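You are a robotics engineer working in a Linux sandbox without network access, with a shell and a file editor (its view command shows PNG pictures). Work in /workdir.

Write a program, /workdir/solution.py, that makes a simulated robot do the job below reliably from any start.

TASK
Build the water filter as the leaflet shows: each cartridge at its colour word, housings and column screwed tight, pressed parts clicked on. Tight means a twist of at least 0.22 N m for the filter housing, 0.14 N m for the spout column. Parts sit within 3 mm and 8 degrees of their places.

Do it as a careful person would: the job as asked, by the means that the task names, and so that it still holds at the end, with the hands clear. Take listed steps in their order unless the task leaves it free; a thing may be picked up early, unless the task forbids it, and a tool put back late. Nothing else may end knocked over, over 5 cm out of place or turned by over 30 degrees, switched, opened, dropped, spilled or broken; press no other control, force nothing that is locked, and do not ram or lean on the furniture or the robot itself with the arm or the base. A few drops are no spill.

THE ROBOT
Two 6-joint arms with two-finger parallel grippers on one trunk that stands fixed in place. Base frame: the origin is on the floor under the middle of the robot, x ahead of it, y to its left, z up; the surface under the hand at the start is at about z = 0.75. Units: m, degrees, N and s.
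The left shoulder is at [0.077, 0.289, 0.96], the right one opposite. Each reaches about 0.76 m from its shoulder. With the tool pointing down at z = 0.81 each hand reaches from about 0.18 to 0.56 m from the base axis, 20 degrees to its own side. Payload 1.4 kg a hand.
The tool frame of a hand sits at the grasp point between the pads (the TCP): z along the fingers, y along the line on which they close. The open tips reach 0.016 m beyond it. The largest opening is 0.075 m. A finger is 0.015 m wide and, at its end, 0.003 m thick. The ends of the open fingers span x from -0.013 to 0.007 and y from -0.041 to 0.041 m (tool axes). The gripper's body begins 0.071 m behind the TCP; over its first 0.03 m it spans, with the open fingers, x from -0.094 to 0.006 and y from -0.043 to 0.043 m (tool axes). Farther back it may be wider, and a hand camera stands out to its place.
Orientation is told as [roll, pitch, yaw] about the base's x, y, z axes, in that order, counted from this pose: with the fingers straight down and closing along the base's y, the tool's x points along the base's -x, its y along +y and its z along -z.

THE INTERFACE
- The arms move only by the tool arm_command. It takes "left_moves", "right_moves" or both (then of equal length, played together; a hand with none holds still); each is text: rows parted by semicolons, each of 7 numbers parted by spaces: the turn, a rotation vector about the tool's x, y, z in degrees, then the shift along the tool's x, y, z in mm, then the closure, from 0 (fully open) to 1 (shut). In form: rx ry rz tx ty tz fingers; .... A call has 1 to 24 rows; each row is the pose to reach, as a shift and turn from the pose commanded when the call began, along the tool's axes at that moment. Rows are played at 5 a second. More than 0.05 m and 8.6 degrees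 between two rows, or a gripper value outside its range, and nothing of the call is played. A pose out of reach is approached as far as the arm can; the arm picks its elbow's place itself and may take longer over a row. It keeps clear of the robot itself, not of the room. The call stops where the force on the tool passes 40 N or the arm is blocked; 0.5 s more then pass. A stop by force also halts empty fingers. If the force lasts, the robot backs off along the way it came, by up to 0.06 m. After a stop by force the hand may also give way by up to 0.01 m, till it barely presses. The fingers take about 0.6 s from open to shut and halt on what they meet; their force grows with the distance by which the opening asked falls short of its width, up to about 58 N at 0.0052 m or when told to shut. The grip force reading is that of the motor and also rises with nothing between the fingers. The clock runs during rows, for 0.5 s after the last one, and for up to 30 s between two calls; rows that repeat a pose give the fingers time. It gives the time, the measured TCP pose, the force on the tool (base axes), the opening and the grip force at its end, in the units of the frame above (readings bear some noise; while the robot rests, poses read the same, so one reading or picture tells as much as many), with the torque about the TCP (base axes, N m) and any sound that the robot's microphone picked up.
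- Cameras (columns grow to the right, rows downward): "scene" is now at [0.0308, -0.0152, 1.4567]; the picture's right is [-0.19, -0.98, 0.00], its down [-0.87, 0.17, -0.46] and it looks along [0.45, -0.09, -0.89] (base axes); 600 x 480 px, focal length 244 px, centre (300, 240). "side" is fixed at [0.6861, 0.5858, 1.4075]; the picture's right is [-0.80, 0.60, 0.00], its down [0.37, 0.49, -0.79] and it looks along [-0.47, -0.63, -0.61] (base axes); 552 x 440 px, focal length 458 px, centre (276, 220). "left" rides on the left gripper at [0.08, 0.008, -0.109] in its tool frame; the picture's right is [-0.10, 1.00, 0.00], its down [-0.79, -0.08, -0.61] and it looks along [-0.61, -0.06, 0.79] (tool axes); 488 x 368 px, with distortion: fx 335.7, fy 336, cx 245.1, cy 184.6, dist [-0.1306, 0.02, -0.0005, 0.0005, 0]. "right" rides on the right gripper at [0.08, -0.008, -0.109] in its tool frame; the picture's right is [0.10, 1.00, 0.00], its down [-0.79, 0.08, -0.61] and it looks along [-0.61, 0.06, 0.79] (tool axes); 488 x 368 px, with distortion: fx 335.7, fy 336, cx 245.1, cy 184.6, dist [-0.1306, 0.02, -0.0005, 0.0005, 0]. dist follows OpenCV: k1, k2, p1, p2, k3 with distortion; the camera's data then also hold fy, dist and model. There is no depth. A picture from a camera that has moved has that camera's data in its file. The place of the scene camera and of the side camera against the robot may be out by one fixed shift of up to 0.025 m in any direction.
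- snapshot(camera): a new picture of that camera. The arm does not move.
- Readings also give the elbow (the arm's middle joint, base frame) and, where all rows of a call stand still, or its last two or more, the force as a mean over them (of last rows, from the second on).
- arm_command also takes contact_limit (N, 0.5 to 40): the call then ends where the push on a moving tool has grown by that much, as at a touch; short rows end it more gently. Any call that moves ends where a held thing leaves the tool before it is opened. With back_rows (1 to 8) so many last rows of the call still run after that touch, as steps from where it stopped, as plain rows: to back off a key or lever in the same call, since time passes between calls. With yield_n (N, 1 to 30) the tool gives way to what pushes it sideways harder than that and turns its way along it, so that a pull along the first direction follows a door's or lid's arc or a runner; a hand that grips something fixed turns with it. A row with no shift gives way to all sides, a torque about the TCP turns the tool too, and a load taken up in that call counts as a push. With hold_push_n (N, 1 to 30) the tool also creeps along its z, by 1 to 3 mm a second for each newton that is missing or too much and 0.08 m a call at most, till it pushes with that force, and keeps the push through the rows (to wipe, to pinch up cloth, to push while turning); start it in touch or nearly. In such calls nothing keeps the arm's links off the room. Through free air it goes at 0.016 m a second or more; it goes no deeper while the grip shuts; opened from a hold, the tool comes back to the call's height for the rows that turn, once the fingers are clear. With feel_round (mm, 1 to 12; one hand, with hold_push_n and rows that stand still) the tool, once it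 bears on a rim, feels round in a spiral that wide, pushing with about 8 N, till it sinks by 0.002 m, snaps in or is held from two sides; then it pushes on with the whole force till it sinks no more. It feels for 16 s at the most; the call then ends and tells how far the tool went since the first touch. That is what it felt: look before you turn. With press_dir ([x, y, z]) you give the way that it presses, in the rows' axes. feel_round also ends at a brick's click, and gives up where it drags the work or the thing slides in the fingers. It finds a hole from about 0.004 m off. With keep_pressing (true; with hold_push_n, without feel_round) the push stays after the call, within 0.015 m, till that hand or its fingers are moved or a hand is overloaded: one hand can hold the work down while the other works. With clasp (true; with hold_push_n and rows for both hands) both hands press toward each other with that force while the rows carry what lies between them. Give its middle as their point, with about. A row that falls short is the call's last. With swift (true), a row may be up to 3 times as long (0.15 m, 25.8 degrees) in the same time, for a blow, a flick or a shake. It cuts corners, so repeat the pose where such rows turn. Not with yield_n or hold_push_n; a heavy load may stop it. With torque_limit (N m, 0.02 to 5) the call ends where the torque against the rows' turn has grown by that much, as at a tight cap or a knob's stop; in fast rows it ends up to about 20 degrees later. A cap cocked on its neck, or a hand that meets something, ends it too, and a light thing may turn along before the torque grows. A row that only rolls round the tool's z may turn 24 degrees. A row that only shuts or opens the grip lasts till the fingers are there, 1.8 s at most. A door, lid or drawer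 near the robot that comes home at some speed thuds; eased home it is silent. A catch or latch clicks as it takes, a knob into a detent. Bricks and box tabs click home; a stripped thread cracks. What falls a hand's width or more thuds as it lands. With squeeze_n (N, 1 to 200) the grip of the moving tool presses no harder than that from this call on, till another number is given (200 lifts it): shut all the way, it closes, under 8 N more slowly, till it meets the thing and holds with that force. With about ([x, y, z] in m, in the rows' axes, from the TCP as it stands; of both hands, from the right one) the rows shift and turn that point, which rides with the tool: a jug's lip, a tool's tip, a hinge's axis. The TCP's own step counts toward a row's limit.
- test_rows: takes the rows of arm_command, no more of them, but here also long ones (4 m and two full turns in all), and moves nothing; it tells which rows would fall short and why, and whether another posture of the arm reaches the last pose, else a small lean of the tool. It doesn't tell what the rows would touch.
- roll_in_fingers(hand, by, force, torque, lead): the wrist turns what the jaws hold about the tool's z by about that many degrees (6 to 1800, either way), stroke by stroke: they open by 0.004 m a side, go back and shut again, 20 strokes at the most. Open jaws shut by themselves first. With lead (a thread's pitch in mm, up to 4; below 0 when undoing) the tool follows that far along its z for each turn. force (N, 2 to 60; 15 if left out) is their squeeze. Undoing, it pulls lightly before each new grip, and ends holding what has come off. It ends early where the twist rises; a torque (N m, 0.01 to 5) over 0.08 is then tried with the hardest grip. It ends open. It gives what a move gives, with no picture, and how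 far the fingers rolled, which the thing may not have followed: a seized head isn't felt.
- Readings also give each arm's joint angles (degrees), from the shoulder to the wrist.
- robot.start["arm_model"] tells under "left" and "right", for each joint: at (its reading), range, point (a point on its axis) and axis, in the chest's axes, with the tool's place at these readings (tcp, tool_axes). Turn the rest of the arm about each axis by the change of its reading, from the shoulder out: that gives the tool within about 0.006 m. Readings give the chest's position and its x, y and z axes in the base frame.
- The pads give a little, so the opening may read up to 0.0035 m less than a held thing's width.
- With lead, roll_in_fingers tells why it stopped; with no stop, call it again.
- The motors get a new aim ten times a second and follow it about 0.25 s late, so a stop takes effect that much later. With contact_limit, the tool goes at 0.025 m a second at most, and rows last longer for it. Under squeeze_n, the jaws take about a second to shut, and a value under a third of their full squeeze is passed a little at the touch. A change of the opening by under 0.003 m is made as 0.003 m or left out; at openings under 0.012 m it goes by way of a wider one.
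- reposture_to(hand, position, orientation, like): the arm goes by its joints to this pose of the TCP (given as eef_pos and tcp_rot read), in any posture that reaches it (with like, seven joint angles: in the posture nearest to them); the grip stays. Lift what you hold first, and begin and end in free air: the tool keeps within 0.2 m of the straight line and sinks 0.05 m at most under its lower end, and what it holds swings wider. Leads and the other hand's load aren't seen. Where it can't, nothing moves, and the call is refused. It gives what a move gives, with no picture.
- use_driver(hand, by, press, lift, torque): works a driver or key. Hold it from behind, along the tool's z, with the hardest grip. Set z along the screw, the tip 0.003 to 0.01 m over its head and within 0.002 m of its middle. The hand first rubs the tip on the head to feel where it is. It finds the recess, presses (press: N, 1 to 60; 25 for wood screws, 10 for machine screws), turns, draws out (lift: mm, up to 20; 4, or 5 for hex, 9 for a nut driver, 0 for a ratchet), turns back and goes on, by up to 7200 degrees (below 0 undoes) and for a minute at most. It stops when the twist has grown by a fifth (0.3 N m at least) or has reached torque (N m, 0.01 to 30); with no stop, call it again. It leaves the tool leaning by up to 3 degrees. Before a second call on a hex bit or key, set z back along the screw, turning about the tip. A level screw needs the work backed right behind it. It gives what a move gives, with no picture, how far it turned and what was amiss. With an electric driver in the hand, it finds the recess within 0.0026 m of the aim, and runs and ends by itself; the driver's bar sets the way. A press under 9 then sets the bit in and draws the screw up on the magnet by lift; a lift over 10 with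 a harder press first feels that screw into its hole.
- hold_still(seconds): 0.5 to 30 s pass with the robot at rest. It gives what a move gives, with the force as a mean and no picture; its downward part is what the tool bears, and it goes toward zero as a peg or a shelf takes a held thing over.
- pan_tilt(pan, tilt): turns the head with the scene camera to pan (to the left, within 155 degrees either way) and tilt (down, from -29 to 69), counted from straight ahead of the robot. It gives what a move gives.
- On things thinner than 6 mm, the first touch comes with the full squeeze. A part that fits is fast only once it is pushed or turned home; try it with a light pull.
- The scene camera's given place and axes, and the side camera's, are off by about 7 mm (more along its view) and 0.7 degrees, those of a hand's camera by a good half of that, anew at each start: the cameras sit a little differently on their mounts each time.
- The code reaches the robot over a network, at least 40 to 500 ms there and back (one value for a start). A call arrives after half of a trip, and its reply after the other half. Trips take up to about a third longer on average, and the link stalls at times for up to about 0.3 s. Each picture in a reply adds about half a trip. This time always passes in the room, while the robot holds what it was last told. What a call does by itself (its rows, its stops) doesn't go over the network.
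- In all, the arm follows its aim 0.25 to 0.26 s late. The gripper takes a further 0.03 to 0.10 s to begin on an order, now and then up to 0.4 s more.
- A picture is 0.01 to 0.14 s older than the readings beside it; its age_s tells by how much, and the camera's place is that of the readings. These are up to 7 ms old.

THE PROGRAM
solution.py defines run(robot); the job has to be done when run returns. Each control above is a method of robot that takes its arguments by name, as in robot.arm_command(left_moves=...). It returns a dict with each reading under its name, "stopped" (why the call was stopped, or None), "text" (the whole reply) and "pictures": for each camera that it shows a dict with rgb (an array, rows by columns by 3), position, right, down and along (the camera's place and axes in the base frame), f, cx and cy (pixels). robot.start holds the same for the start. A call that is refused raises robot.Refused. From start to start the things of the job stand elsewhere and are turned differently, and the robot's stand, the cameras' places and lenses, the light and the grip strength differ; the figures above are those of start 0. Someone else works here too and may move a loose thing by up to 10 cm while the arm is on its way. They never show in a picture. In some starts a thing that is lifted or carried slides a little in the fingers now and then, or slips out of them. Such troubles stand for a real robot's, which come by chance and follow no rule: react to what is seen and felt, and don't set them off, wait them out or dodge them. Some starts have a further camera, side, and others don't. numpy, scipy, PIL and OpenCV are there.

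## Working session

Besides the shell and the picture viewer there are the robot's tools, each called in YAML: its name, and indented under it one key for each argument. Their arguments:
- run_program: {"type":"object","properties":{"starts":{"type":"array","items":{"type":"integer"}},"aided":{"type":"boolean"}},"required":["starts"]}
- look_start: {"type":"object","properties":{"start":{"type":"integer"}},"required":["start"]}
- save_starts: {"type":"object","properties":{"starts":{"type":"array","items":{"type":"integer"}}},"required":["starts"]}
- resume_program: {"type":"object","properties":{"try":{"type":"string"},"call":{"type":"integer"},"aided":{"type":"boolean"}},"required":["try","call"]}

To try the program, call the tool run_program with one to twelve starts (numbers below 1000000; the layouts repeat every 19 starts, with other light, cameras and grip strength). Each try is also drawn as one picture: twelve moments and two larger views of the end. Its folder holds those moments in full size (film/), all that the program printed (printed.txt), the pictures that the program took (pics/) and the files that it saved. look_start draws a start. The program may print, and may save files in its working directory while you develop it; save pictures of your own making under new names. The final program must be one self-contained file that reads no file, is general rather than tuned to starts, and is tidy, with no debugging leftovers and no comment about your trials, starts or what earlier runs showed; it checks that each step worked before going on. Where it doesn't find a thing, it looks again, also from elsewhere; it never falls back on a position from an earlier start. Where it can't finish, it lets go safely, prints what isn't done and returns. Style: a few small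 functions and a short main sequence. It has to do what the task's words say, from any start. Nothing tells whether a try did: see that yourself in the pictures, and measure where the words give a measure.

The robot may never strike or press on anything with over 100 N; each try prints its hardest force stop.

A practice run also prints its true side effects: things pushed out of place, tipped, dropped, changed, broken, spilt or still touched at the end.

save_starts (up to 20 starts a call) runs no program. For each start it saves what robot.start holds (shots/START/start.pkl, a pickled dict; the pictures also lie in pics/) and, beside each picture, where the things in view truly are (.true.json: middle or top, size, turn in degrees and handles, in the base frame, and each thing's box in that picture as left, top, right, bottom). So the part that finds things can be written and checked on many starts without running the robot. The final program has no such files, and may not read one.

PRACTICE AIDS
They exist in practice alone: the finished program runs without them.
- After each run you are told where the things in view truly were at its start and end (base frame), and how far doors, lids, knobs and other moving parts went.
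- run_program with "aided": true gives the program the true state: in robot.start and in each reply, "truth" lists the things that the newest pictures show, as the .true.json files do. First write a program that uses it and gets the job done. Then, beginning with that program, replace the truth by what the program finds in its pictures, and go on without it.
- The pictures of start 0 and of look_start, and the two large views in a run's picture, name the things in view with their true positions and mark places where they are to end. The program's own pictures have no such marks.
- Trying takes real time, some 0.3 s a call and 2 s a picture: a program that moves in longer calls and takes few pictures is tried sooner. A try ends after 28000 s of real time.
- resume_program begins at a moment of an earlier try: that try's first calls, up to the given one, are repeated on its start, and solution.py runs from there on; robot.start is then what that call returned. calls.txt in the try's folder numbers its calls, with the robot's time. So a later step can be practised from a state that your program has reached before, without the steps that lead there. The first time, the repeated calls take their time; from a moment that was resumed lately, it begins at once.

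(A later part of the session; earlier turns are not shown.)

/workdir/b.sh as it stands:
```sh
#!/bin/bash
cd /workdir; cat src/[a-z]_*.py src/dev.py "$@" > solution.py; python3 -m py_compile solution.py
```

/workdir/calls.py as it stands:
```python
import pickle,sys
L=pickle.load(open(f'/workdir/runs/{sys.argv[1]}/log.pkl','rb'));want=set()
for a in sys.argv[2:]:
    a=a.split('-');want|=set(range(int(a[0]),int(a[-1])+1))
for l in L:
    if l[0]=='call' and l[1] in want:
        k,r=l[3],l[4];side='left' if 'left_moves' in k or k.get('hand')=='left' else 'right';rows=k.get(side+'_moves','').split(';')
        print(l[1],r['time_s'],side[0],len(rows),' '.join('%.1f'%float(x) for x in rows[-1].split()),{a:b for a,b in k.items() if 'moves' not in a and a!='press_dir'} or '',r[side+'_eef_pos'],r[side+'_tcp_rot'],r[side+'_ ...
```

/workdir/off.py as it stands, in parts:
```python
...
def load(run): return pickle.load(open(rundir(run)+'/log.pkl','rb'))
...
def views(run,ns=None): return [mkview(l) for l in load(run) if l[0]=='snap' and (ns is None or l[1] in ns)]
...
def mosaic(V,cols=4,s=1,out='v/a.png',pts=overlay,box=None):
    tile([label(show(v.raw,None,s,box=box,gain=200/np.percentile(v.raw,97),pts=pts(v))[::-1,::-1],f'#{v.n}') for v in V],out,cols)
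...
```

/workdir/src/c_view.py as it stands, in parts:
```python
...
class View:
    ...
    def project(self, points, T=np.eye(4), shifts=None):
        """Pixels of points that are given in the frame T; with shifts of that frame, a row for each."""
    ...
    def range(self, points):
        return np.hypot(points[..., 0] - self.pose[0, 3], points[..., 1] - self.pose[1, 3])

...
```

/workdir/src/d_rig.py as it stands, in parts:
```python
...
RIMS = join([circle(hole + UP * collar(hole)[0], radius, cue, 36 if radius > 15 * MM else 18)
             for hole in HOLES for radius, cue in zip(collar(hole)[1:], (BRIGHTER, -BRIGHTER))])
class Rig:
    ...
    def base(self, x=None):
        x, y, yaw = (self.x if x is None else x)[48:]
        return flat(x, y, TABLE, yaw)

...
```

```bash
cd /workdir; python3 calls.py 023_start38 462-479 | cut -c1-170; echo; python3 calls.py 023_start45 427-440 | cut -c1-170; cat > t9.py <<'E'
from off import *
V=views('023_start38',{458,463,479,517})+views('023_start45',{423,428,441})
mosaic(V,4,1.0)
E
python3 t9.py
```

```text
462 986.9 r 2 0.0 -0.0 -0.0 5.7 0.6 16.6 1.0  [0.303, -0.1382, 0.9209] [-2.6, -17.7, -0.3] [0.0, 0.6, 0.5] 0.0076 47.0 
464 989.5 r 6 0.5 -1.7 -0.3 0.4 2.6 5.6 1.0  [0.3038, -0.1361, 0.9158] [-3.5, -19.1, 0.1] [0.2, -0.1, 1.2] 0.0076 47.2 
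465 991.4 r 5 1.5 2.1 -0.7 6.0 -0.8 11.3 1.0  [0.3038, -0.1364, 0.9032] [-4.5, -17.7, 0.3] [0.4, -0.2, 0.1] 0.0076 47.0 
466 993.0 r 4 -0.9 -0.6 0.3 7.0 -1.8 6.6 1.0  [0.3026, -0.1368, 0.8988] [-3.5, -18.8, 0.0] [0.3, 0.6, 5.9] 0.0076 47.0 
467 994.7 r 4 1.4 2.7 -0.7 13.8 -5.2 9.8 1.0  [0.3023, -0.1367, 0.8977] [-3.6, -18.9, 0.1] [-0.6, -0.3, 12.5] 0.0076 47.1 
468 996.3 r 4 1.4 2.7 -0.7 12.6 -5.3 6.9 1.0  [0.3017, -0.1368, 0.8975] [-3.6, -19.0, 0.2] [-0.3, 0.3, 18.0] 0.0076 46.3 
469 997.9 r 4 1.4 2.7 -0.7 12.2 -5.4 6.0 1.0  [0.3006, -0.1379, 0.8965] [-3.7, -18.8, 0.3] [-0.5, -0.1, 22.1] 0.0076 46.4 
470 999.5 r 4 1.1 2.1 -0.5 9.8 -4.2 5.6 1.0  [0.299, -0.1392, 0.893] [-4.1, -18.3, 0.3] [1.2, 0.2, 25.7] 0.0076 46.7 
471 1001.1 r 4 1.1 2.1 -0.5 10.3 -4.0 7.9 1.0  [0.299, -0.14, 0.8924] [-4.2, -18.2, 0.4] [-0.3, -0.4, 31.7] 0.0076 47.1 
472 1002.8 r 4 1.1 2.1 -0.5 9.5 -4.2 5.0 1.0  [0.2984, -0.1403, 0.8921] [-4.3, -18.3, 0.5] [-0.4, 0.2, 35.9] 0.0076 46.8 
473 1004.9 r 6 -9.0 -16.6 4.1 -69.9 26.0 -54.1 1.0  [0.3028, -0.137, 0.8983] [-3.0, -19.6, 0.0] [-1.8, 0.3, 7.8] 0.0076 47.0 
474 1006.1 r 2 0.1 -0.0 0.0 -1.9 -0.8 -6.3 1.0  [0.3028, -0.1372, 0.8988] [-3.0, -19.6, 0.0] [-1.4, -0.2, 2.6] 0.0076 46.9 
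475 1007.8 r 4 -0.5 -0.8 0.2 -12.0 -0.7 -29.5 1.0  [0.3033, -0.1366, 0.9224] [-2.8, -19.7, 0.0] [-0.2, -0.9, -0.2] 0.0076 46.7 
476 1009.0 l 2 -0.0 0.3 -0.1 1.2 0.3 0.5 0.1  [0.2685, 0.4262, 1.0052] [1.4, -14.6, 19.1] [1.1, 0.9, 0.1] 0.0645 0.0 
477 1010.1 l 1 -0.0 -0.0 -0.0 0.0 0.0 0.0 0.1  [0.2684, 0.4262, 1.0052] [1.4, -14.6, 19.1] [0.6, -0.5, 1.5] 0.0645 0.1 
478 1011.4 r 2 0.2 0.1 -0.1 -0.7 -0.5 -1.8 1.0  [0.3035, -0.1369, 0.9239] [-2.9, -19.7, 0.0] [0.1, 0.1, -1.1] 0.0076 47.0 

427 800.6 r 21 -1.1 2.1 0.0 -10.5 361.0 -58.4 1.0  [0.5036, -0.1845, 0.9267] [1.9, -19.8, -1.0] [-0.3, -1.0, 0.7] 0.0077 50.3 
429 802.5 r 5 -0.2 3.6 -1.0 1.6 -4.0 9.3 1.0  [0.5044, -0.187, 0.9168] [1.2, -16.2, -0.1] [0.5, 0.1, 1.0] 0.0077 51.3 
430 804.1 r 5 0.4 1.6 -0.1 4.9 -0.7 11.6 1.0  [0.5037, -0.1871, 0.9123] [1.2, -15.8, 0.0] [-1.2, 0.6, 3.6] 0.0077 50.7 
431 805.3 r 3 -0.8 -3.6 0.9 -11.3 1.6 -31.2 1.0  [0.5021, -0.1882, 0.9178] [1.2, -15.9, -0.3] [-0.3, 0.9, -1.8] 0.0077 51.5 
432 807.4 r 7 0.4 1.9 -0.8 6.0 -1.5 19.6 1.0  [0.5055, -0.1876, 0.9154] [1.3, -16.1, -0.3] [-0.5, 0.1, 0.4] 0.0077 51.2 
433 808.9 r 5 0.3 1.4 -0.1 4.3 -0.6 10.2 1.0  [0.5065, -0.1885, 0.9075] [1.1, -15.6, -0.4] [-1.0, -0.4, -0.5] 0.0077 51.8 
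434 810.3 r 4 0.6 0.4 0.1 7.8 1.4 6.8 1.0  [0.5059, -0.1866, 0.899] [1.1, -15.8, -0.2] [1.3, -0.1, 2.8] 0.0077 51.1 
435 811.6 r 4 0.7 3.2 -0.2 16.2 -2.7 21.5 1.0  [0.5057, -0.1873, 0.8976] [1.1, -16.0, -0.3] [2.5, 0.6, 11.5] 0.0077 50.6 
436 813.0 r 4 0.7 3.2 -0.2 14.0 -2.5 14.6 1.0  [0.5057, -0.1871, 0.8955] [1.1, -16.2, -0.3] [2.9, 0.1, 15.1] 0.0077 50.8 
437 814.6 r 5 -2.4 -9.3 0.4 -35.4 4.5 -44.5 1.0  [0.5068, -0.188, 0.8983] [1.3, -16.6, -0.5] [2.2, 0.7, 2.6] 0.0077 50.9 
438 815.5 r 2 0.1 -0.2 0.2 -1.7 -0.4 -2.4 1.0  [0.5069, -0.1881, 0.8984] [1.3, -16.6, -0.5] [0.4, -0.5, -1.5] 0.0077 51.1 
439 816.7 r 2 0.0 0.0 0.0 0.0 0.0 0.0 0.7  [0.5068, -0.1878, 0.8985] [1.3, -16.6, -0.5] [0.5, 0.4, -0.6] 0.0258 0.1 
440 818.9 r 8 0.2 0.6 -0.0 -17.6 1.1 -60.8 0.7  [0.5068, -0.1881, 0.9667] [1.5, -17.4, -0.5] [-3.7, 0.3, -1.0] 0.0258 0.1 
```

View /workdir/v/a.png

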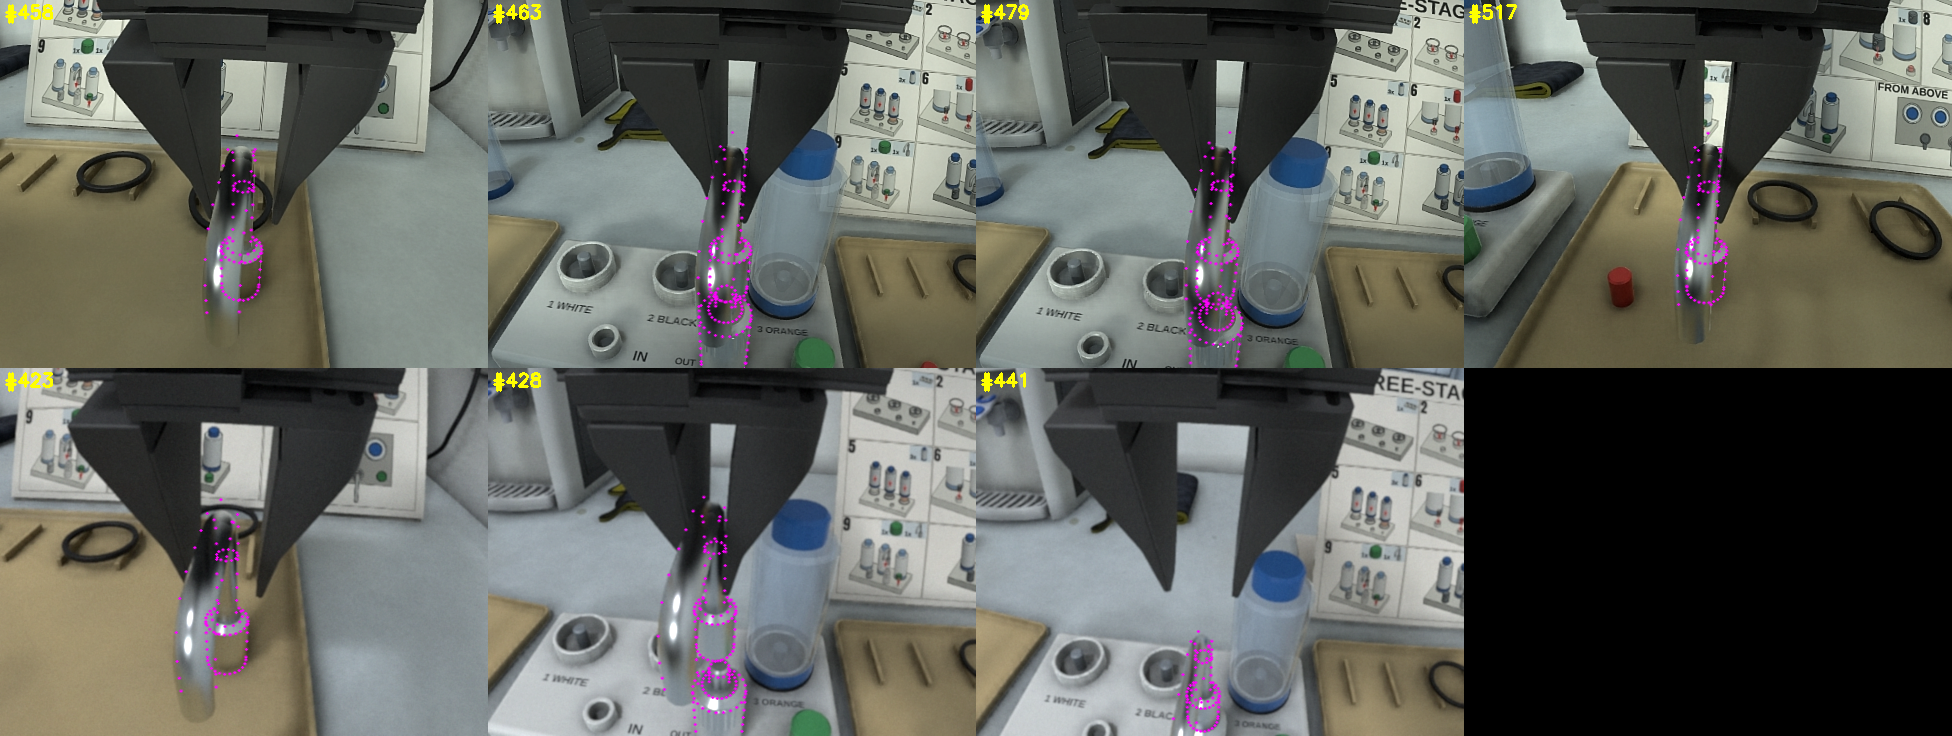

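```bash
cd /workdir; cat > t9.py <<'E'
from off import *
V=views('023_start42',set(range(80,142)));print([v.n for v in V])
mosaic(V[:8],4,1.0)
V=views('023_start47',set(range(0,60)));V=[v for v in V if v.side=='left'][:4]
mosaic(V,4,1.0,'v/b.png',pts=lambda v:[(v.project(RIMS[0],v.rig.base()),(255,0,255))])
E
python3 t9.py
```

```text
[80, 83, 89, 94, 100, 106, 112, 118, 129, 131, 133, 135, 138, 140]
```

View /workdir/v/a.png

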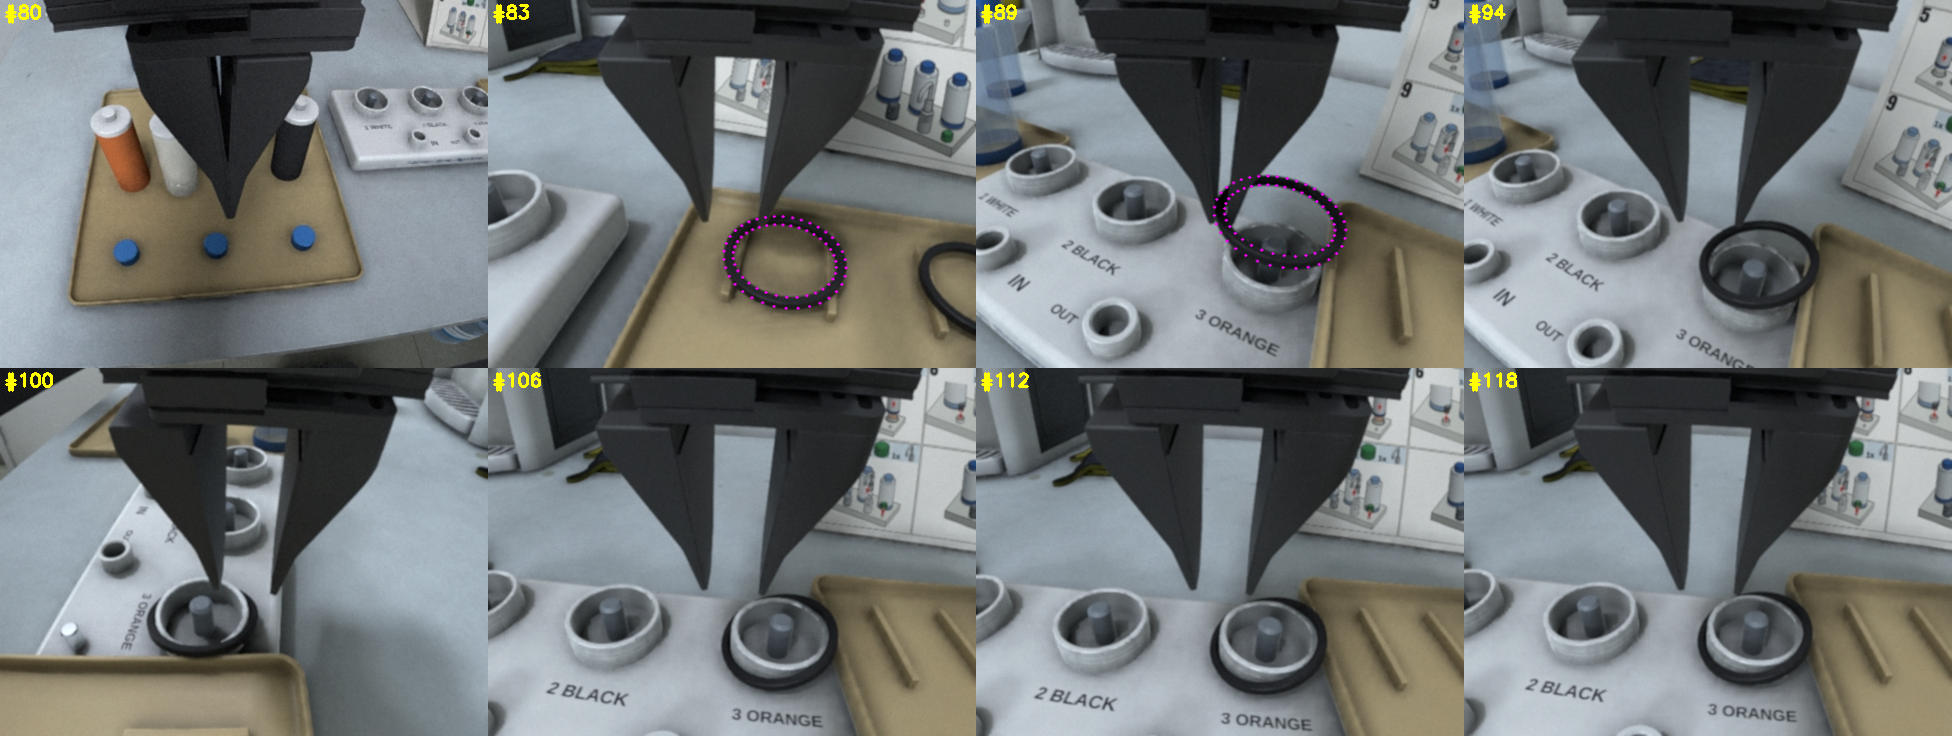

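View /workdir/v/b.png

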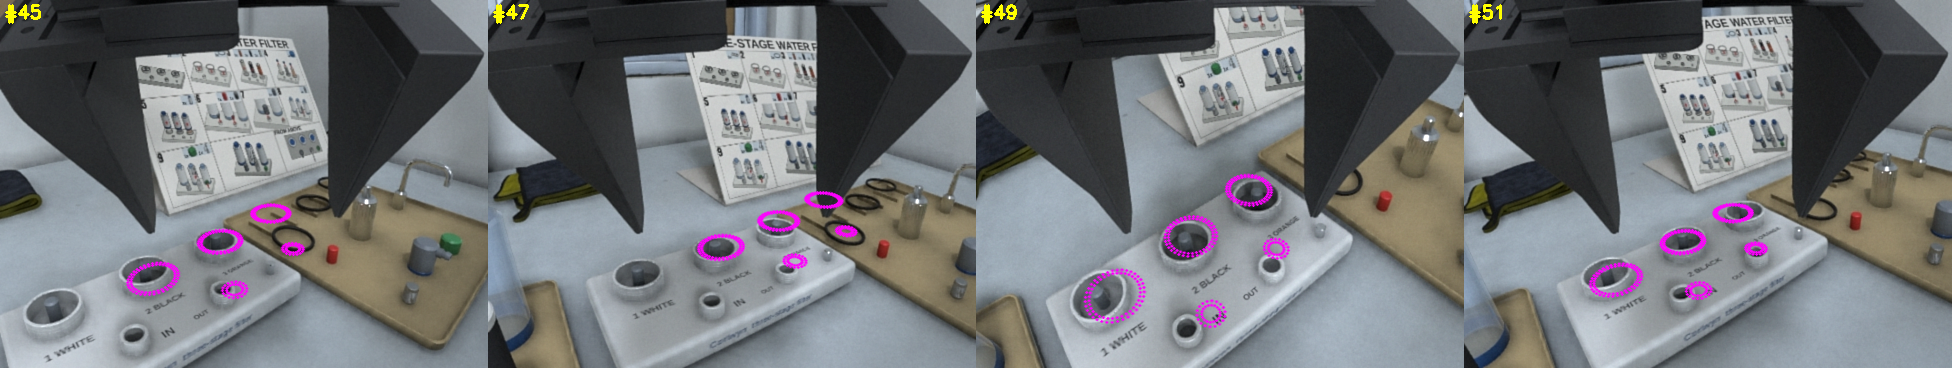

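```bash
cd /workdir; python3 calls.py 023_start42 84-99 | cut -c1-170; grep -h "release\|seal flat\|  width [0-9.]*$" runs/022_start4/dev.txt; python3 - <<'E'
import pickle,glob
for f in sorted(glob.glob('/workdir/runs/02[0-3]*/log.pkl')):
    L=pickle.load(open(f,'rb'));m=[l for l in L if l[0]=='mark']
    if m: print(f[14:25],m[0][2]['words'].astype(int).tolist())
E
```

```text
84 198.7 r 2 0.4 0.4 -0.2 14.4 1.5 13.1 0.7  [0.4999, -0.2186, 0.7842] [0.8, -19.8, 9.3] [0.3, 0.6, 0.3] 0.0211 0.0 
85 200.3 r 4 0.2 0.1 0.5 3.2 -4.4 9.1 0.7  [0.4999, -0.2214, 0.7747] [0.5, -19.6, 8.9] [0.2, -0.4, 1.2] 0.0211 0.1 
86 203.4 r 7 -0.0 0.0 0.0 -0.0 0.0 -0.0 1.0 {'squeeze_n': 8} [0.4993, -0.2234, 0.7726] [0.1, -19.6, 8.4] [-2.6, 0.1, 1.4] 0.0051 7.6 
87 205.2 r 5 -0.0 -1.8 0.0 -19.4 0.3 -34.8 1.0  [0.4967, -0.2235, 0.7889] [0.3, -18.7, 8.3] [1.6, 0.3, -4.3] 0.0051 6.8 
88 208.5 r 12 -6.0 1.6 -15.8 21.0 128.8 -23.6 1.0  [0.4592, -0.1004, 0.8285] [0.3, -19.7, 25.1] [0.1, 0.3, 0.3] 0.0049 4.8 
90 211.1 r 6 3.3 2.3 -0.6 -1.7 -1.7 10.2 1.0  [0.461, -0.1, 0.8154] [-2.2, -17.3, 25.9] [-1.2, -1.2, 0.2] 0.0049 5.3 
91 212.3 r 2 -0.4 -0.8 -0.0 -1.7 -1.9 -4.3 1.0  [0.4624, -0.0998, 0.8167] [-2.2, -17.5, 25.8] [-0.3, 0.2, -0.8] 0.0049 5.1 
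92 213.7 r 2 0.0 -0.0 0.0 0.0 -0.0 -0.0 0.7  [0.4625, -0.0998, 0.8167] [-2.2, -17.5, 25.8] [0.2, 0.0, -0.1] 0.0219 0.1 
93 215.3 r 4 -0.0 -1.2 0.1 -14.5 -1.3 -32.1 0.7  [0.4638, -0.0993, 0.8402] [-2.2, -17.8, 25.8] [0.0, -0.1, -0.5] 0.0219 0.1 
95 220.7 r 20 -20.9 5.6 -63.8 -5.0 -35.5 29.9 0.7  [0.4962, -0.1239, 0.8342] [0.5, -11.5, 92.0] [1.8, -0.1, 0.0] 0.0219 0.0 
96 224.0 r 13 -0.1 -0.5 0.0 6.3 -0.7 35.0 0.7  [0.4972, -0.1232, 0.7994] [0.6, -12.0, 91.9] [0.2, 0.1, 0.7] 0.0219 0.0 
97 228.8 r 7 -0.0 0.0 0.0 0.0 0.0 0.0 1.0 {'squeeze_n': 4} [0.4966, -0.1247, 0.7972] [0.8, -11.9, 93.9] [-0.6, -1.5, 3.5] 0.0084 27.3 
98 230.0 r 2 -0.0 0.0 0.0 0.0 0.0 0.0 0.7  [0.4967, -0.1246, 0.7972] [0.9, -12.0, 92.9] [0.6, -0.3, 1.3] 0.0213 0.0 
99 232.2 r 7 1.2 -0.5 -0.3 -13.0 -2.3 -55.2 0.7  [0.4967, -0.1246, 0.8357] [1.2, -11.9, 92.3] [-0.3, -0.1, -0.7] 0.0213 0.0 
    release [-0.3  0.4 -0.3 -1.4 -1.5 21.2]
    seal flat 0.35 hang 0.97 60
    width 7.7
    seal flat 0.93 hang 0.55 285
    release [-0.1  0.2 -0.  -0.3 -0.9 15. ]
    seal flat 0.96 hang 0.55 240
    release [ 0.2  0.  -0.1 -0.5 -0.3 21.5]
    seal flat 0.22 hang 0.86 120
    width 8.2
    seal flat 0.94 hang 0.62 240Traceback (most recent call last):
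  File "<stdin>", line 4, in <module>
IndexError: only integers, slices (`:`), ellipsis (`...`), numpy.newaxis (`None`) and integer or boolean arrays are valid indices
```

```bash
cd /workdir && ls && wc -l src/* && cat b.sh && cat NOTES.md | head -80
```

```text
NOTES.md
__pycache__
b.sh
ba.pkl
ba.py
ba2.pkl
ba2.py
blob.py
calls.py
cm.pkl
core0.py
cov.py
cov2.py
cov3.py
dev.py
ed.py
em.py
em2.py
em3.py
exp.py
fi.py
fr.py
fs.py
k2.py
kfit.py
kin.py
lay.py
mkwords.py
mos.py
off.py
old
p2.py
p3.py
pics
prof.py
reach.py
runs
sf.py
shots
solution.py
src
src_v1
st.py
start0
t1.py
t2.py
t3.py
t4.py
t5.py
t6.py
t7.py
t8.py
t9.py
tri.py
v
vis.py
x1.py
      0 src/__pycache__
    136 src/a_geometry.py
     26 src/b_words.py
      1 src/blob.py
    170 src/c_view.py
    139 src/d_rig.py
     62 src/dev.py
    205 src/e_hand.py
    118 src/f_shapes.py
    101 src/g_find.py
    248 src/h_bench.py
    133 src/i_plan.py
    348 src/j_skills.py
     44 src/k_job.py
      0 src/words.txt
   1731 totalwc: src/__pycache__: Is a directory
```

```bash
cd /workdir && cat src/a_*.py src/b_*.py src/c_*.py
```

```text
"""Builds the three-stage water filter with both arms, guided by the hand cameras."""
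import base64
import contextlib
import copy
import functools
import itertools
import zlib
from collections import namedtuple

import cv2
import numpy as np
from numpy import radians as rad
from numpy.linalg import inv, norm
from scipy.spatial.transform import Rotation

MM = .001
UP = np.array([0., 0, 1])
TABLE = .75


# ---------------------------------------------------------------- frames and kinematics

def turn(axis, angle):
    """Rotation matrix about a coordinate axis."""
    i, j = (axis + 1) % 3, (axis + 2) % 3
    R = np.eye(3)
    R[i, i] = R[j, j] = np.cos(angle)
    R[j, i], R[i, j] = np.sin(angle), -np.sin(angle)
    return R


def frame(R=np.eye(3), p=(0, 0, 0)):
    T = np.eye(4)
    T[:3, :3], T[:3, 3] = R, p
    return T


def flat(x, y, z, yaw=0):
    """An upright frame."""
    return frame(turn(2, yaw), (x, y, z))


def raised(T, height):
    return frame(p=UP * height) @ T


def heading(T):
    return np.arctan2(T[1, 0], T[0, 0])


def twist(x):
    return frame(cv2.Rodrigues(np.array(x[:3], float))[0], x[3:6])


def untwist(T):
    return np.r_[Rotation.from_matrix(T[:3, :3]).as_rotvec(), T[:3, 3]]


def carry(T, points):
    return np.asarray(points) @ T[:3, :3].T + T[:3, 3]


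def unit(v):
    return v / (norm(v, axis=-1, keepdims=True) + 1e-12)


def spread(degrees, millimetres, height=0):
    """Covariance of a twist from the scatter of its turn, about a point at this height, and of its shift."""
    scatter = np.diag(np.r_[rad(degrees) * np.ones(3), np.multiply(millimetres, MM) * np.ones(3)])
    scatter[3:, :3] = np.cross(UP * height, scatter[:3, :3]).T
    return scatter @ scatter.T


DOWN = np.diag([-1., 1, -1])
UPPER_ARM, FOREARM, WRIST, PALM = .264, np.array([.245, 0, .06]), .074, np.array([.044, 0, .1663])
LOW, HIGH = rad([-140, -85, -62, -85, -84, -114]), rad([140, 115, 82, 85, 84, 114])


def tool(point, pitch=0, yaw=0):
    """Tool pose with the fingers leaning forward from straight down by pitch, toward the heading yaw (degrees)."""
    return frame(turn(2, rad(yaw)) @ turn(1, -rad(pitch)) @ DOWN, point)


def forward(q):
    """Tool pose, seen from the arm's first joint."""
    swing = turn(2, q[0])
    wrist = swing @ turn(1, q[1] + q[2] + q[3])
    R = wrist @ turn(2, q[4]) @ turn(0, q[5]) @ turn(1, np.pi / 2)
    arm = [.02, 0, 0] + turn(1, q[1])[:, 2] * UPPER_ARM + turn(1, q[1] + q[2]) @ FOREARM
    return frame(R, swing @ arm + wrist[:, 0] * WRIST + R @ PALM)


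def inverse(T):
    w = T[:3, 3] - T[:3, :3] @ PALM
    swing = np.arctan2(w[1], w[0])
    z = turn(2, -swing) @ T[:3, 2]
    pitch, yaw = np.arctan2(-z[2], z[0]), np.arcsin(z[1])
    out, up, fore = norm(w[:2]) - .02 - WRIST * np.cos(pitch), w[2] + WRIST * np.sin(pitch), norm(FOREARM)
    bend = np.arccos(np.clip((out ** 2 + up ** 2 - UPPER_ARM ** 2 - fore ** 2) / (2 * UPPER_ARM * fore), -1, 1))
    shoulder = np.arctan2(out, up) - np.arctan2(fore * np.sin(bend), UPPER_ARM + fore * np.cos(bend))
    elbow = bend - np.arctan2(FOREARM[0], FOREARM[2])
    roll = (turn(2, swing) @ turn(1, pitch) @ turn(2, yaw)).T @ T[:3, :3] @ turn(1, -np.pi / 2)
    return np.array([swing, shoulder, elbow, pitch - shoulder - elbow, yaw, np.arctan2(roll[2, 1], roll[1, 1])])


# ---------------------------------------------------------------- clearance

def block(a, b, radius, extra=0):
    """An obstacle: all that lies within the radius of the line from a to b, seen from above, up to the line's top."""
    return [*a[:2], *b[:2], radius, max(a[2], b[2]) + extra]


def clearance(T, balls, blocks):
    """The least gap between balls (x, y, z, radius), given in the frame T, and these obstacles."""
    points, blocks = carry(T, balls[:, :3])[:, None], np.asarray(blocks)
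    offset, line = points[..., :2] - blocks[:, :2], blocks[:, 2:4] - blocks[:, :2]
    offset = offset - line * np.clip((offset * line).sum(2) / ((line ** 2).sum(1) + 1e-9), 0, 1)[..., None]
    aside, above = np.sqrt((offset ** 2).sum(2)) - blocks[:, 4], points[..., 2] - blocks[:, 5]
    gaps = np.where((aside > 0) & (above > 0), np.sqrt(aside ** 2 + above ** 2), np.maximum(aside, above))
    return (gaps - balls[:, 3:]).min()


@functools.cache
def gripper_balls(width):
    """Balls in the tool frame that fill the fingers, the gripper's body, the wrist and the camera."""
    balls = []
    for z in 14.5, 8, 0, -8, -17, -28, -40, -52, -62:
        near, far, r = (np.interp(-z, (-16, 17, 52, 62), row) for row in ((6.5, 9, 12, 12), (-6, -29, -54, -85), (1.5, 3, 9.5, 9.5)))
        balls += [(x, side * (width / MM / 2 + r), z, r) for x in np.linspace(near - r, far + r, 3) for side in (-1, 1)]
    balls += [(x, side * (width / MM / 2 + 8), -61, 9) for x in (-57, -88) for side in (-1, 1)]
    balls += [(x, y, z, 14) for x in (-82, -43, -6) for y in (-34, -12, 12, 34) for z in (-79, -110)]
    balls += [(-44, 0, z, 38) for z in (-140, -175, -210)] + [(x, 0, -120, 8) for x in (20, 40, 60)]
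    return np.array(balls + [(90, y, -121, 18) for y in (-8, 8)]) * MM


TRUNK = [block((0, -.43, .853), (0, .43, .853), .16)] + [block((.06, y, 1), (.06, y, 1), .062) for y in (-.3, .3)]

# ---------------------------------------------------------------- the base and its print

DECK = 30 * MM
SOCKETS = [np.array([x, 26, 30]) * MM for x in (-82, 0, 82)]
INLET, OUTLET, PIN = (np.array([x, -38, 30]) * MM for x in (-41, 41, 100))
HOLES = [*SOCKETS, INLET, OUTLET]
LABELS = np.array([(-82, -11, 30), (0, -11, 30), (82, -11, 30), (-16, -42, 30), (16, -42, 30)]) * MM
# "1 WHITE", "2 BLACK", "3 ORANGE", "IN" and "OUT" as one strip of bits, four to the millimetre.
PRINT = (
    'c-pO2JC5T<5UoZ7+YXHF)WJaQBTP7f!1ht*2oow0L<$oq^aTv~DCS@ShdzRPuz^z=8<++Nw%@DfN2Ar+UXL3>0csXs{a#g3<X@b7ik*0oy|_jyaY'
    ';gBd-1Iu#Px0zn{#dqg+R1Y=bR)`gpUwD0l`sN3eyo$#jX73v!yr?4pzlc)G%#n-%<FSc@H}lJ`^D;>K-CMh0pbt7jb~_BSlsL#0X)D<B8+>id)Q'
    'CMbLL^!gyLOn&s9JQHY4F;k>7CP?6ZeJ{0jvPchKSh)^=MV?+Na9EGJBla{3Imhcr-6+@CsM7JXD<>q=4QHp*so#m{ATD^CZSv}t@A$X0WeN|7xf'
    'DPj~7CwAJ3PtqEY7G5cJ&B6gEQo8c_lxOUdNzFGW6gjg0}hYfApY1L0MZAzwfBwbDj@a&KJM{ID)$6Mn^wgLQtkp2w;qaL!Sqf{TLOLC*_H4%tR?'
    'Cb5?a9b2;GgEqvn7(QY23h`hJ9?+jvS+kv+k(ghvS1*3eEKJnGPE$iug9^{gX@loU)RQ#e(ou;=-ASbggDsKY~rI@|@kaswZC@9Cp^OtP`hP<;G|'
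    'U_NAJ&p@z&V1NyHSzPzJfagaQub8I5kVxl4LTR#JslM>tuk5>Mj5C@lsrbZZofF#orNI;b^HzH{MrZ}LtG9UWj+x+~nfa3<7eSnUnI;Vprg%i|u0'
    '`s`dCo+>7@4C;oRDe^fR?0aEz1lLgnke(B(Rm>`oQah4qILq#SYI*4+>$b5R5J4Nwd$N&(s<*xPI>25<{(miLG^njrul2hofeMeKQ(NiV>O+sKZ!'
    '%L<u&m_Pe(?j%)5X2sYdoFkm~xZ`nAA8lDcfAj4r>v1C~%UQ>p>j(yRv;xC-VP5Z^RYx0HD+c0#kdO^&;;_^WI6%!uF!@wH(2Jzb#JTx5%t3Do>&'
    'G1Ar5yzH1Diwx>*vs)Rq#hqn`wDTGQl1ZVC9ytiDcP~iTh88!%#J4p{9BrRq~nK3A3em^rLN1IZx_qT**eYcObc+(B?j0Kxx+kE-HBxXV_*ow!u@'
    'vYCiclho`=_IEZcz*xv6p5X+aiVvDYvqrlnQdIWC^%X4%q=NPFfikJmcPFKgFR+jV(nPjXXbbkE_p=QII(HY}n4!IM3n>^U)o&k*$sH)(f2&#;U0'
    'oy;>s6JD2=9+iqf{QgHEo=_S41Td3cX!?PscQjp*xPhimG<|#|djw!f{=cKk-?QT>8pl=1U7SS4-ybtCZPo5MGX})=(=aEyjM8ytfPUhTaN?J;#x'
    '&27QcM+PtUyT-Bd3!3=+>`<FX&WRI(2w8$TKN*u-d5uMK!gnZ<z2F?P@x%je(**Y44HiB)7>6J@sQ%n)T~a$<<E`Q$D(`nl{kozFJq6?|SWmd7AJ'
    '86$YvQ^SZHau6$V0fx0kk-W=<YFhji9fvfSmf6Coo#i1vo')
WORDS = np.unpackbits(np.frombuffer(zlib.decompress(base64.b85decode(PRINT)), np.uint8))[:597 * 41].reshape(-1, 41).T
WORDS = np.split(cv2.GaussianBlur(-WORDS.astype(np.float32), (0, 0), 2), [161, 322, 483, 532], axis=1)


# ---------------------------------------------------------------- pictures

class View:
    """A hand camera's picture, the pose it was taken from and, for each pixel, how far out nothing is in the way."""

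    def __init__(self, picture, pose):
        self.rgb = cv2.GaussianBlur(picture['rgb'].astype(np.float32), (0, 0), .6)
        self.grey = np.log(self.rgb.mean(2) + 15)
        self.focal, self.centre = ([float(picture[key]) for key in keys] for keys in (('f', 'fy'), ('cx', 'cy')))
        self.lens = [float(k) for k in picture['dist'][:2]]
        self.pose, self.maps, self.gripper = pose, {}, []
        self.mask()

    def project(self, points, T=np.eye(4), shifts=None):
        """Pixels of points that are given in the frame T; with shifts of that frame, a row for each."""
        seen = np.moveaxis(carry(inv(self.pose) @ T, points), -1, 0)
        if shifts is not None:
            seen = np.add(seen[:, None], (shifts @ self.pose[:3, :3]).T[..., None], dtype=np.float32)
        x, y = np.clip(seen[:2] / np.maximum(seen[2], MM), -3, 3)
        r2 = x * x + y * y
        bulge = 1 + r2 * (self.lens[0] + self.lens[1] * r2)
        return np.stack([v * bulge * f + c for v, f, c in zip((x, y), self.focal, self.centre)], -1)

    def range(self, points):
        return np.hypot(points[..., 0] - self.pose[0, 3], points[..., 1] - self.pose[1, 3])

    def mask(self, bodies=()):
        """Takes the gripper and these convex bodies, given by their corners, as all that is in the way."""
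        self.free = np.full(self.grey.shape, 9, np.float32)
        covers = [(self.range(corners).min() + 2 * MM, self.project(corners)) for corners in bodies
                  if carry(inv(self.pose), corners)[:, 2].min() > .01]
        for reach, pixels in sorted(covers, key=lambda cover: -cover[0]) + [(0, pixels) for pixels in self.gripper]:
            hull = cv2.convexHull(pixels.round().astype(np.int32))
            cv2.fillConvexPoly(self.free, hull, float(reach))
            cv2.polylines(self.free, [hull], True, float(reach), 6)

    def sight(self, points, T=np.eye(4), shifts=None):
        """Pixels of these points, and which of them are in sight."""
        pixels = self.project(points, T, shifts)
        away = self.range(carry(T, points)) if shifts is None else self.range(T[:3, 3] + shifts)[:, None]
        return pixels, sample(self.free, pixels, cv2.INTER_NEAREST, cv2.BORDER_CONSTANT) > away

    def normals(self, outline, T):
        """The way out across each point of an outline, in the picture."""
        points, along, outward, _ = outline
        pixels = self.project(points, T)
        normal = unit(self.project(points + along * 1e-4, T) - pixels)[:, ::-1] * [1, -1]
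        return normal * np.sign(((self.project(points + outward * 1e-4, T) - pixels) * normal).sum(1, keepdims=True))

    def lettering(self, T, half, step):
        """The fine detail round the origin of T's plane, seen square on, and where that is in sight."""
        u, v = np.meshgrid(*(np.arange(-round(h / step), round(h / step) + 1) * step for h in half))
        pixels, seen = self.sight(np.dstack([u, v, 0 * u]), T)
        patch = sample(self.grey, pixels)
        return patch - cv2.GaussianBlur(patch, (0, 0), 3 * MM / step), seen

    def edges(self, outline, T, reach):
        """Seeks each point of an outline across its edge. Gives the pixel, the normal there and the contrast."""
        (pixels, seen), normal, cue = self.sight(outline[0], T), self.normals(outline, T), outline[3]
        steps = np.arange(-reach - 1, reach + 1.1, .25)
        profile = sample(self.rgb, pixels[:, None] + steps[:, None] * normal[:, None], cv2.INTER_CUBIC)
        change = (profile[:, 6:] - profile[:, :-6]) / (profile.mean((1, 2), keepdims=True) + 15)
        rise = np.where(cue.any(1)[:, None], (change * cue[:, None]).sum(2), norm(change, axis=2))
        best = (rise * (1 - .3 * (steps[3:-3] / reach) ** 2)).argmax(1)
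        rows = np.arange(len(best))
        for _ in range(3):
            best = np.clip(best, 1, rise.shape[1] - 2)
            best += np.stack([rise[rows, best + k] for k in (-1, 0, 1)]).argmax(0) - 1
        found = pixels + steps[best + 3, None] * normal
        inside = (best > 0) & (best < rise.shape[1] - 1)
        return found, normal, np.where(seen, np.maximum(rise[rows, best], 0) * inside, np.nan)


def sample(image, pixels, mode=cv2.INTER_LINEAR, border=cv2.BORDER_REPLICATE):
    grid = np.asarray(pixels, np.float32).reshape(-1, pixels.shape[-2], 2)
    return cv2.remap(image, grid, None, mode, borderMode=border).reshape(pixels.shape[:-1] + image.shape[2:])


def circle(centre, radius, cue, count=36):
    """Outline of a level circle: points, tangents, outward directions and the change of colour going outward."""
    angle = np.arange(count) * 2 * np.pi / count
    out = np.c_[np.cos(angle), np.sin(angle), 0 * angle]
    return centre + radius * out, out[:, [1, 0, 2]] * [-1, 1, 0], out, np.ones((count, 3)) * cue


def join(outlines):
    return tuple(np.vstack(column) for column in zip(*outlines))


def adjust(view, T, doubt, match, reaches, guess=None):
    """Fits the pose T of a thing to what match() finds of it in the picture, within the covariance doubt.
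    Gives the twist that corrects T, its covariance and the last misses in pixels."""
    x, prior = untwist(inv(T) @ (T if guess is None else guess)), inv(doubt)
    for reach in reaches:
        points, pixels, normals, weights = match(T @ twist(x), reach)

        def miss(x):
            return ((view.project(points, T @ twist(x)) - pixels) * normals).sum(1)

        for scale in np.linspace(max(reach / 2, .5), max(reach / 6, .5), 4):
            misses = miss(x)
            J = np.array([(miss(x + d * 1e-6) - misses) / 1e-6 for d in np.eye(6)])
            weighted = J * weights / (scale ** 2 + misses ** 2)
            left = inv(prior + weighted @ J.T)
            x = x - left @ (prior @ x + weighted @ misses)
    return x, left, miss(x)


def edge_matches(view, outline, T, reach):
    pixels, normals, contrast = view.edges(outline, T, reach)
    good = contrast > .05
    return outline[0][good], pixels[good], normals[good], np.minimum(contrast[good] / .3, 1) * .5


def peak(scores):
    """Height and place, finer than a cell, of the highest score."""
    y, x = np.unravel_index(scores[1:-1, 1:-1].argmax(), np.subtract(scores.shape, 2))
    near = scores[y:y + 3, x:x + 3]
    shift = [(a - c) / min(2 * (a + c - 2 * b), -1e-6) for a, b, c in (near[1], near[:, 1])]
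    return near[1, 1], np.array([x + 1, y + 1]) + np.clip(shift, -1, 1)


def read_labels(view, base, reach):
    """The labels that are seen within reach of their places: (label, word, pixel)."""
    found = []
    for label, place in enumerate(LABELS):
        words = (0, 1, 2) if label < 3 else (label,)
        rows, columns = WORDS[label].shape
        patch, seen = view.lettering(base @ frame(p=place), np.array([columns - 1, rows - 1]) * MM / 8 + reach, MM / 4)
        fits = [(*peak(cv2.matchTemplate(patch, WORDS[word], cv2.TM_CCOEFF_NORMED)), word) for word in words]
        score, at, word = max(fits, key=lambda fit: fit[0])
        x, y = at.round().astype(int)
        if score > (.65 if reach > 6 * MM else .72) and seen[y:y + rows, x:x + columns][6:-6, 6:-6].mean() > .9:
            shift = (at - np.subtract(patch.shape, (rows, columns))[::-1] / 2) * MM / 4
            found.append((label, word, view.project(place + [*shift, 0], base)))
    return found


def seek_base(view, headings):
    """Searches a whole picture for the collars and the print of the base. Gives the best score and pose."""
    ray = view.pose[:3, :3] @ unit(np.array([0, -.15, 1]))
    middle = view.pose[:3, 3] + ray * (TABLE + DECK - view.pose[2, 3]) / min(ray[2], -.4)
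    grain = np.random.default_rng(0).normal(0, .012, (501, 501)).astype(np.float32)

    def spun(image, degrees):
        return cv2.warpAffine(image, cv2.getRotationMatrix2D((250, 250), degrees, 1), image.shape)

    def likeness(patch, template):
        template = cv2.GaussianBlur(template.astype(np.float32), (0, 0), .8)
        scores = cv2.matchTemplate(patch + grain, template - cv2.GaussianBlur(template, (0, 0), 3), cv2.TM_CCOEFF_NORMED)
        scores = np.pad(np.maximum(scores - .25, 0), [(n // 2, (n - 1) // 2) for n in template.shape])
        return cv2.GaussianBlur(cv2.dilate(scores, np.ones((9, 9))), (0, 0), 3)

    deck, rims = (np.multiply(*view.lettering(flat(*middle[:2], TABLE + z), (.25, .25), MM)) for z in (DECK, .043))
    radius = norm(np.mgrid[-27:28, -27:28], axis=0)
    socket = likeness(rims, np.interp(radius, (19.5, 20.5, 22.5, 23.5), (0, 1, 1, .5)))
    port = likeness(rims, np.interp(radius[14:-14, 14:-14], (6.5, 7.5, 10, 11), (0, 1, 1, .6)))
    words = [np.pad(cv2.resize(word, None, fx=.25, fy=.25, interpolation=cv2.INTER_AREA), 3) for word in WORDS]
    best = (-1, None)
    for degrees in headings:
        maps = [likeness(spun(deck, degrees), word) for word in words]
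        maps = [np.max(maps[:3], 0)] * 3 + [m / 2 for m in maps[3:]] + [spun(socket, degrees)] * 3 + [spun(port, degrees)] * 2
        total = sum(cv2.warpAffine(m, np.c_[np.eye(2), -place[:2] / MM], m.shape)
                    for m, place in zip(maps, [*LABELS, *HOLES]))
        score, at = peak(total)
        if score > best[0]:
            best = score, flat(*middle[:2], TABLE, rad(degrees)) @ flat(*(at - 250) * MM, 0)
    return best
```

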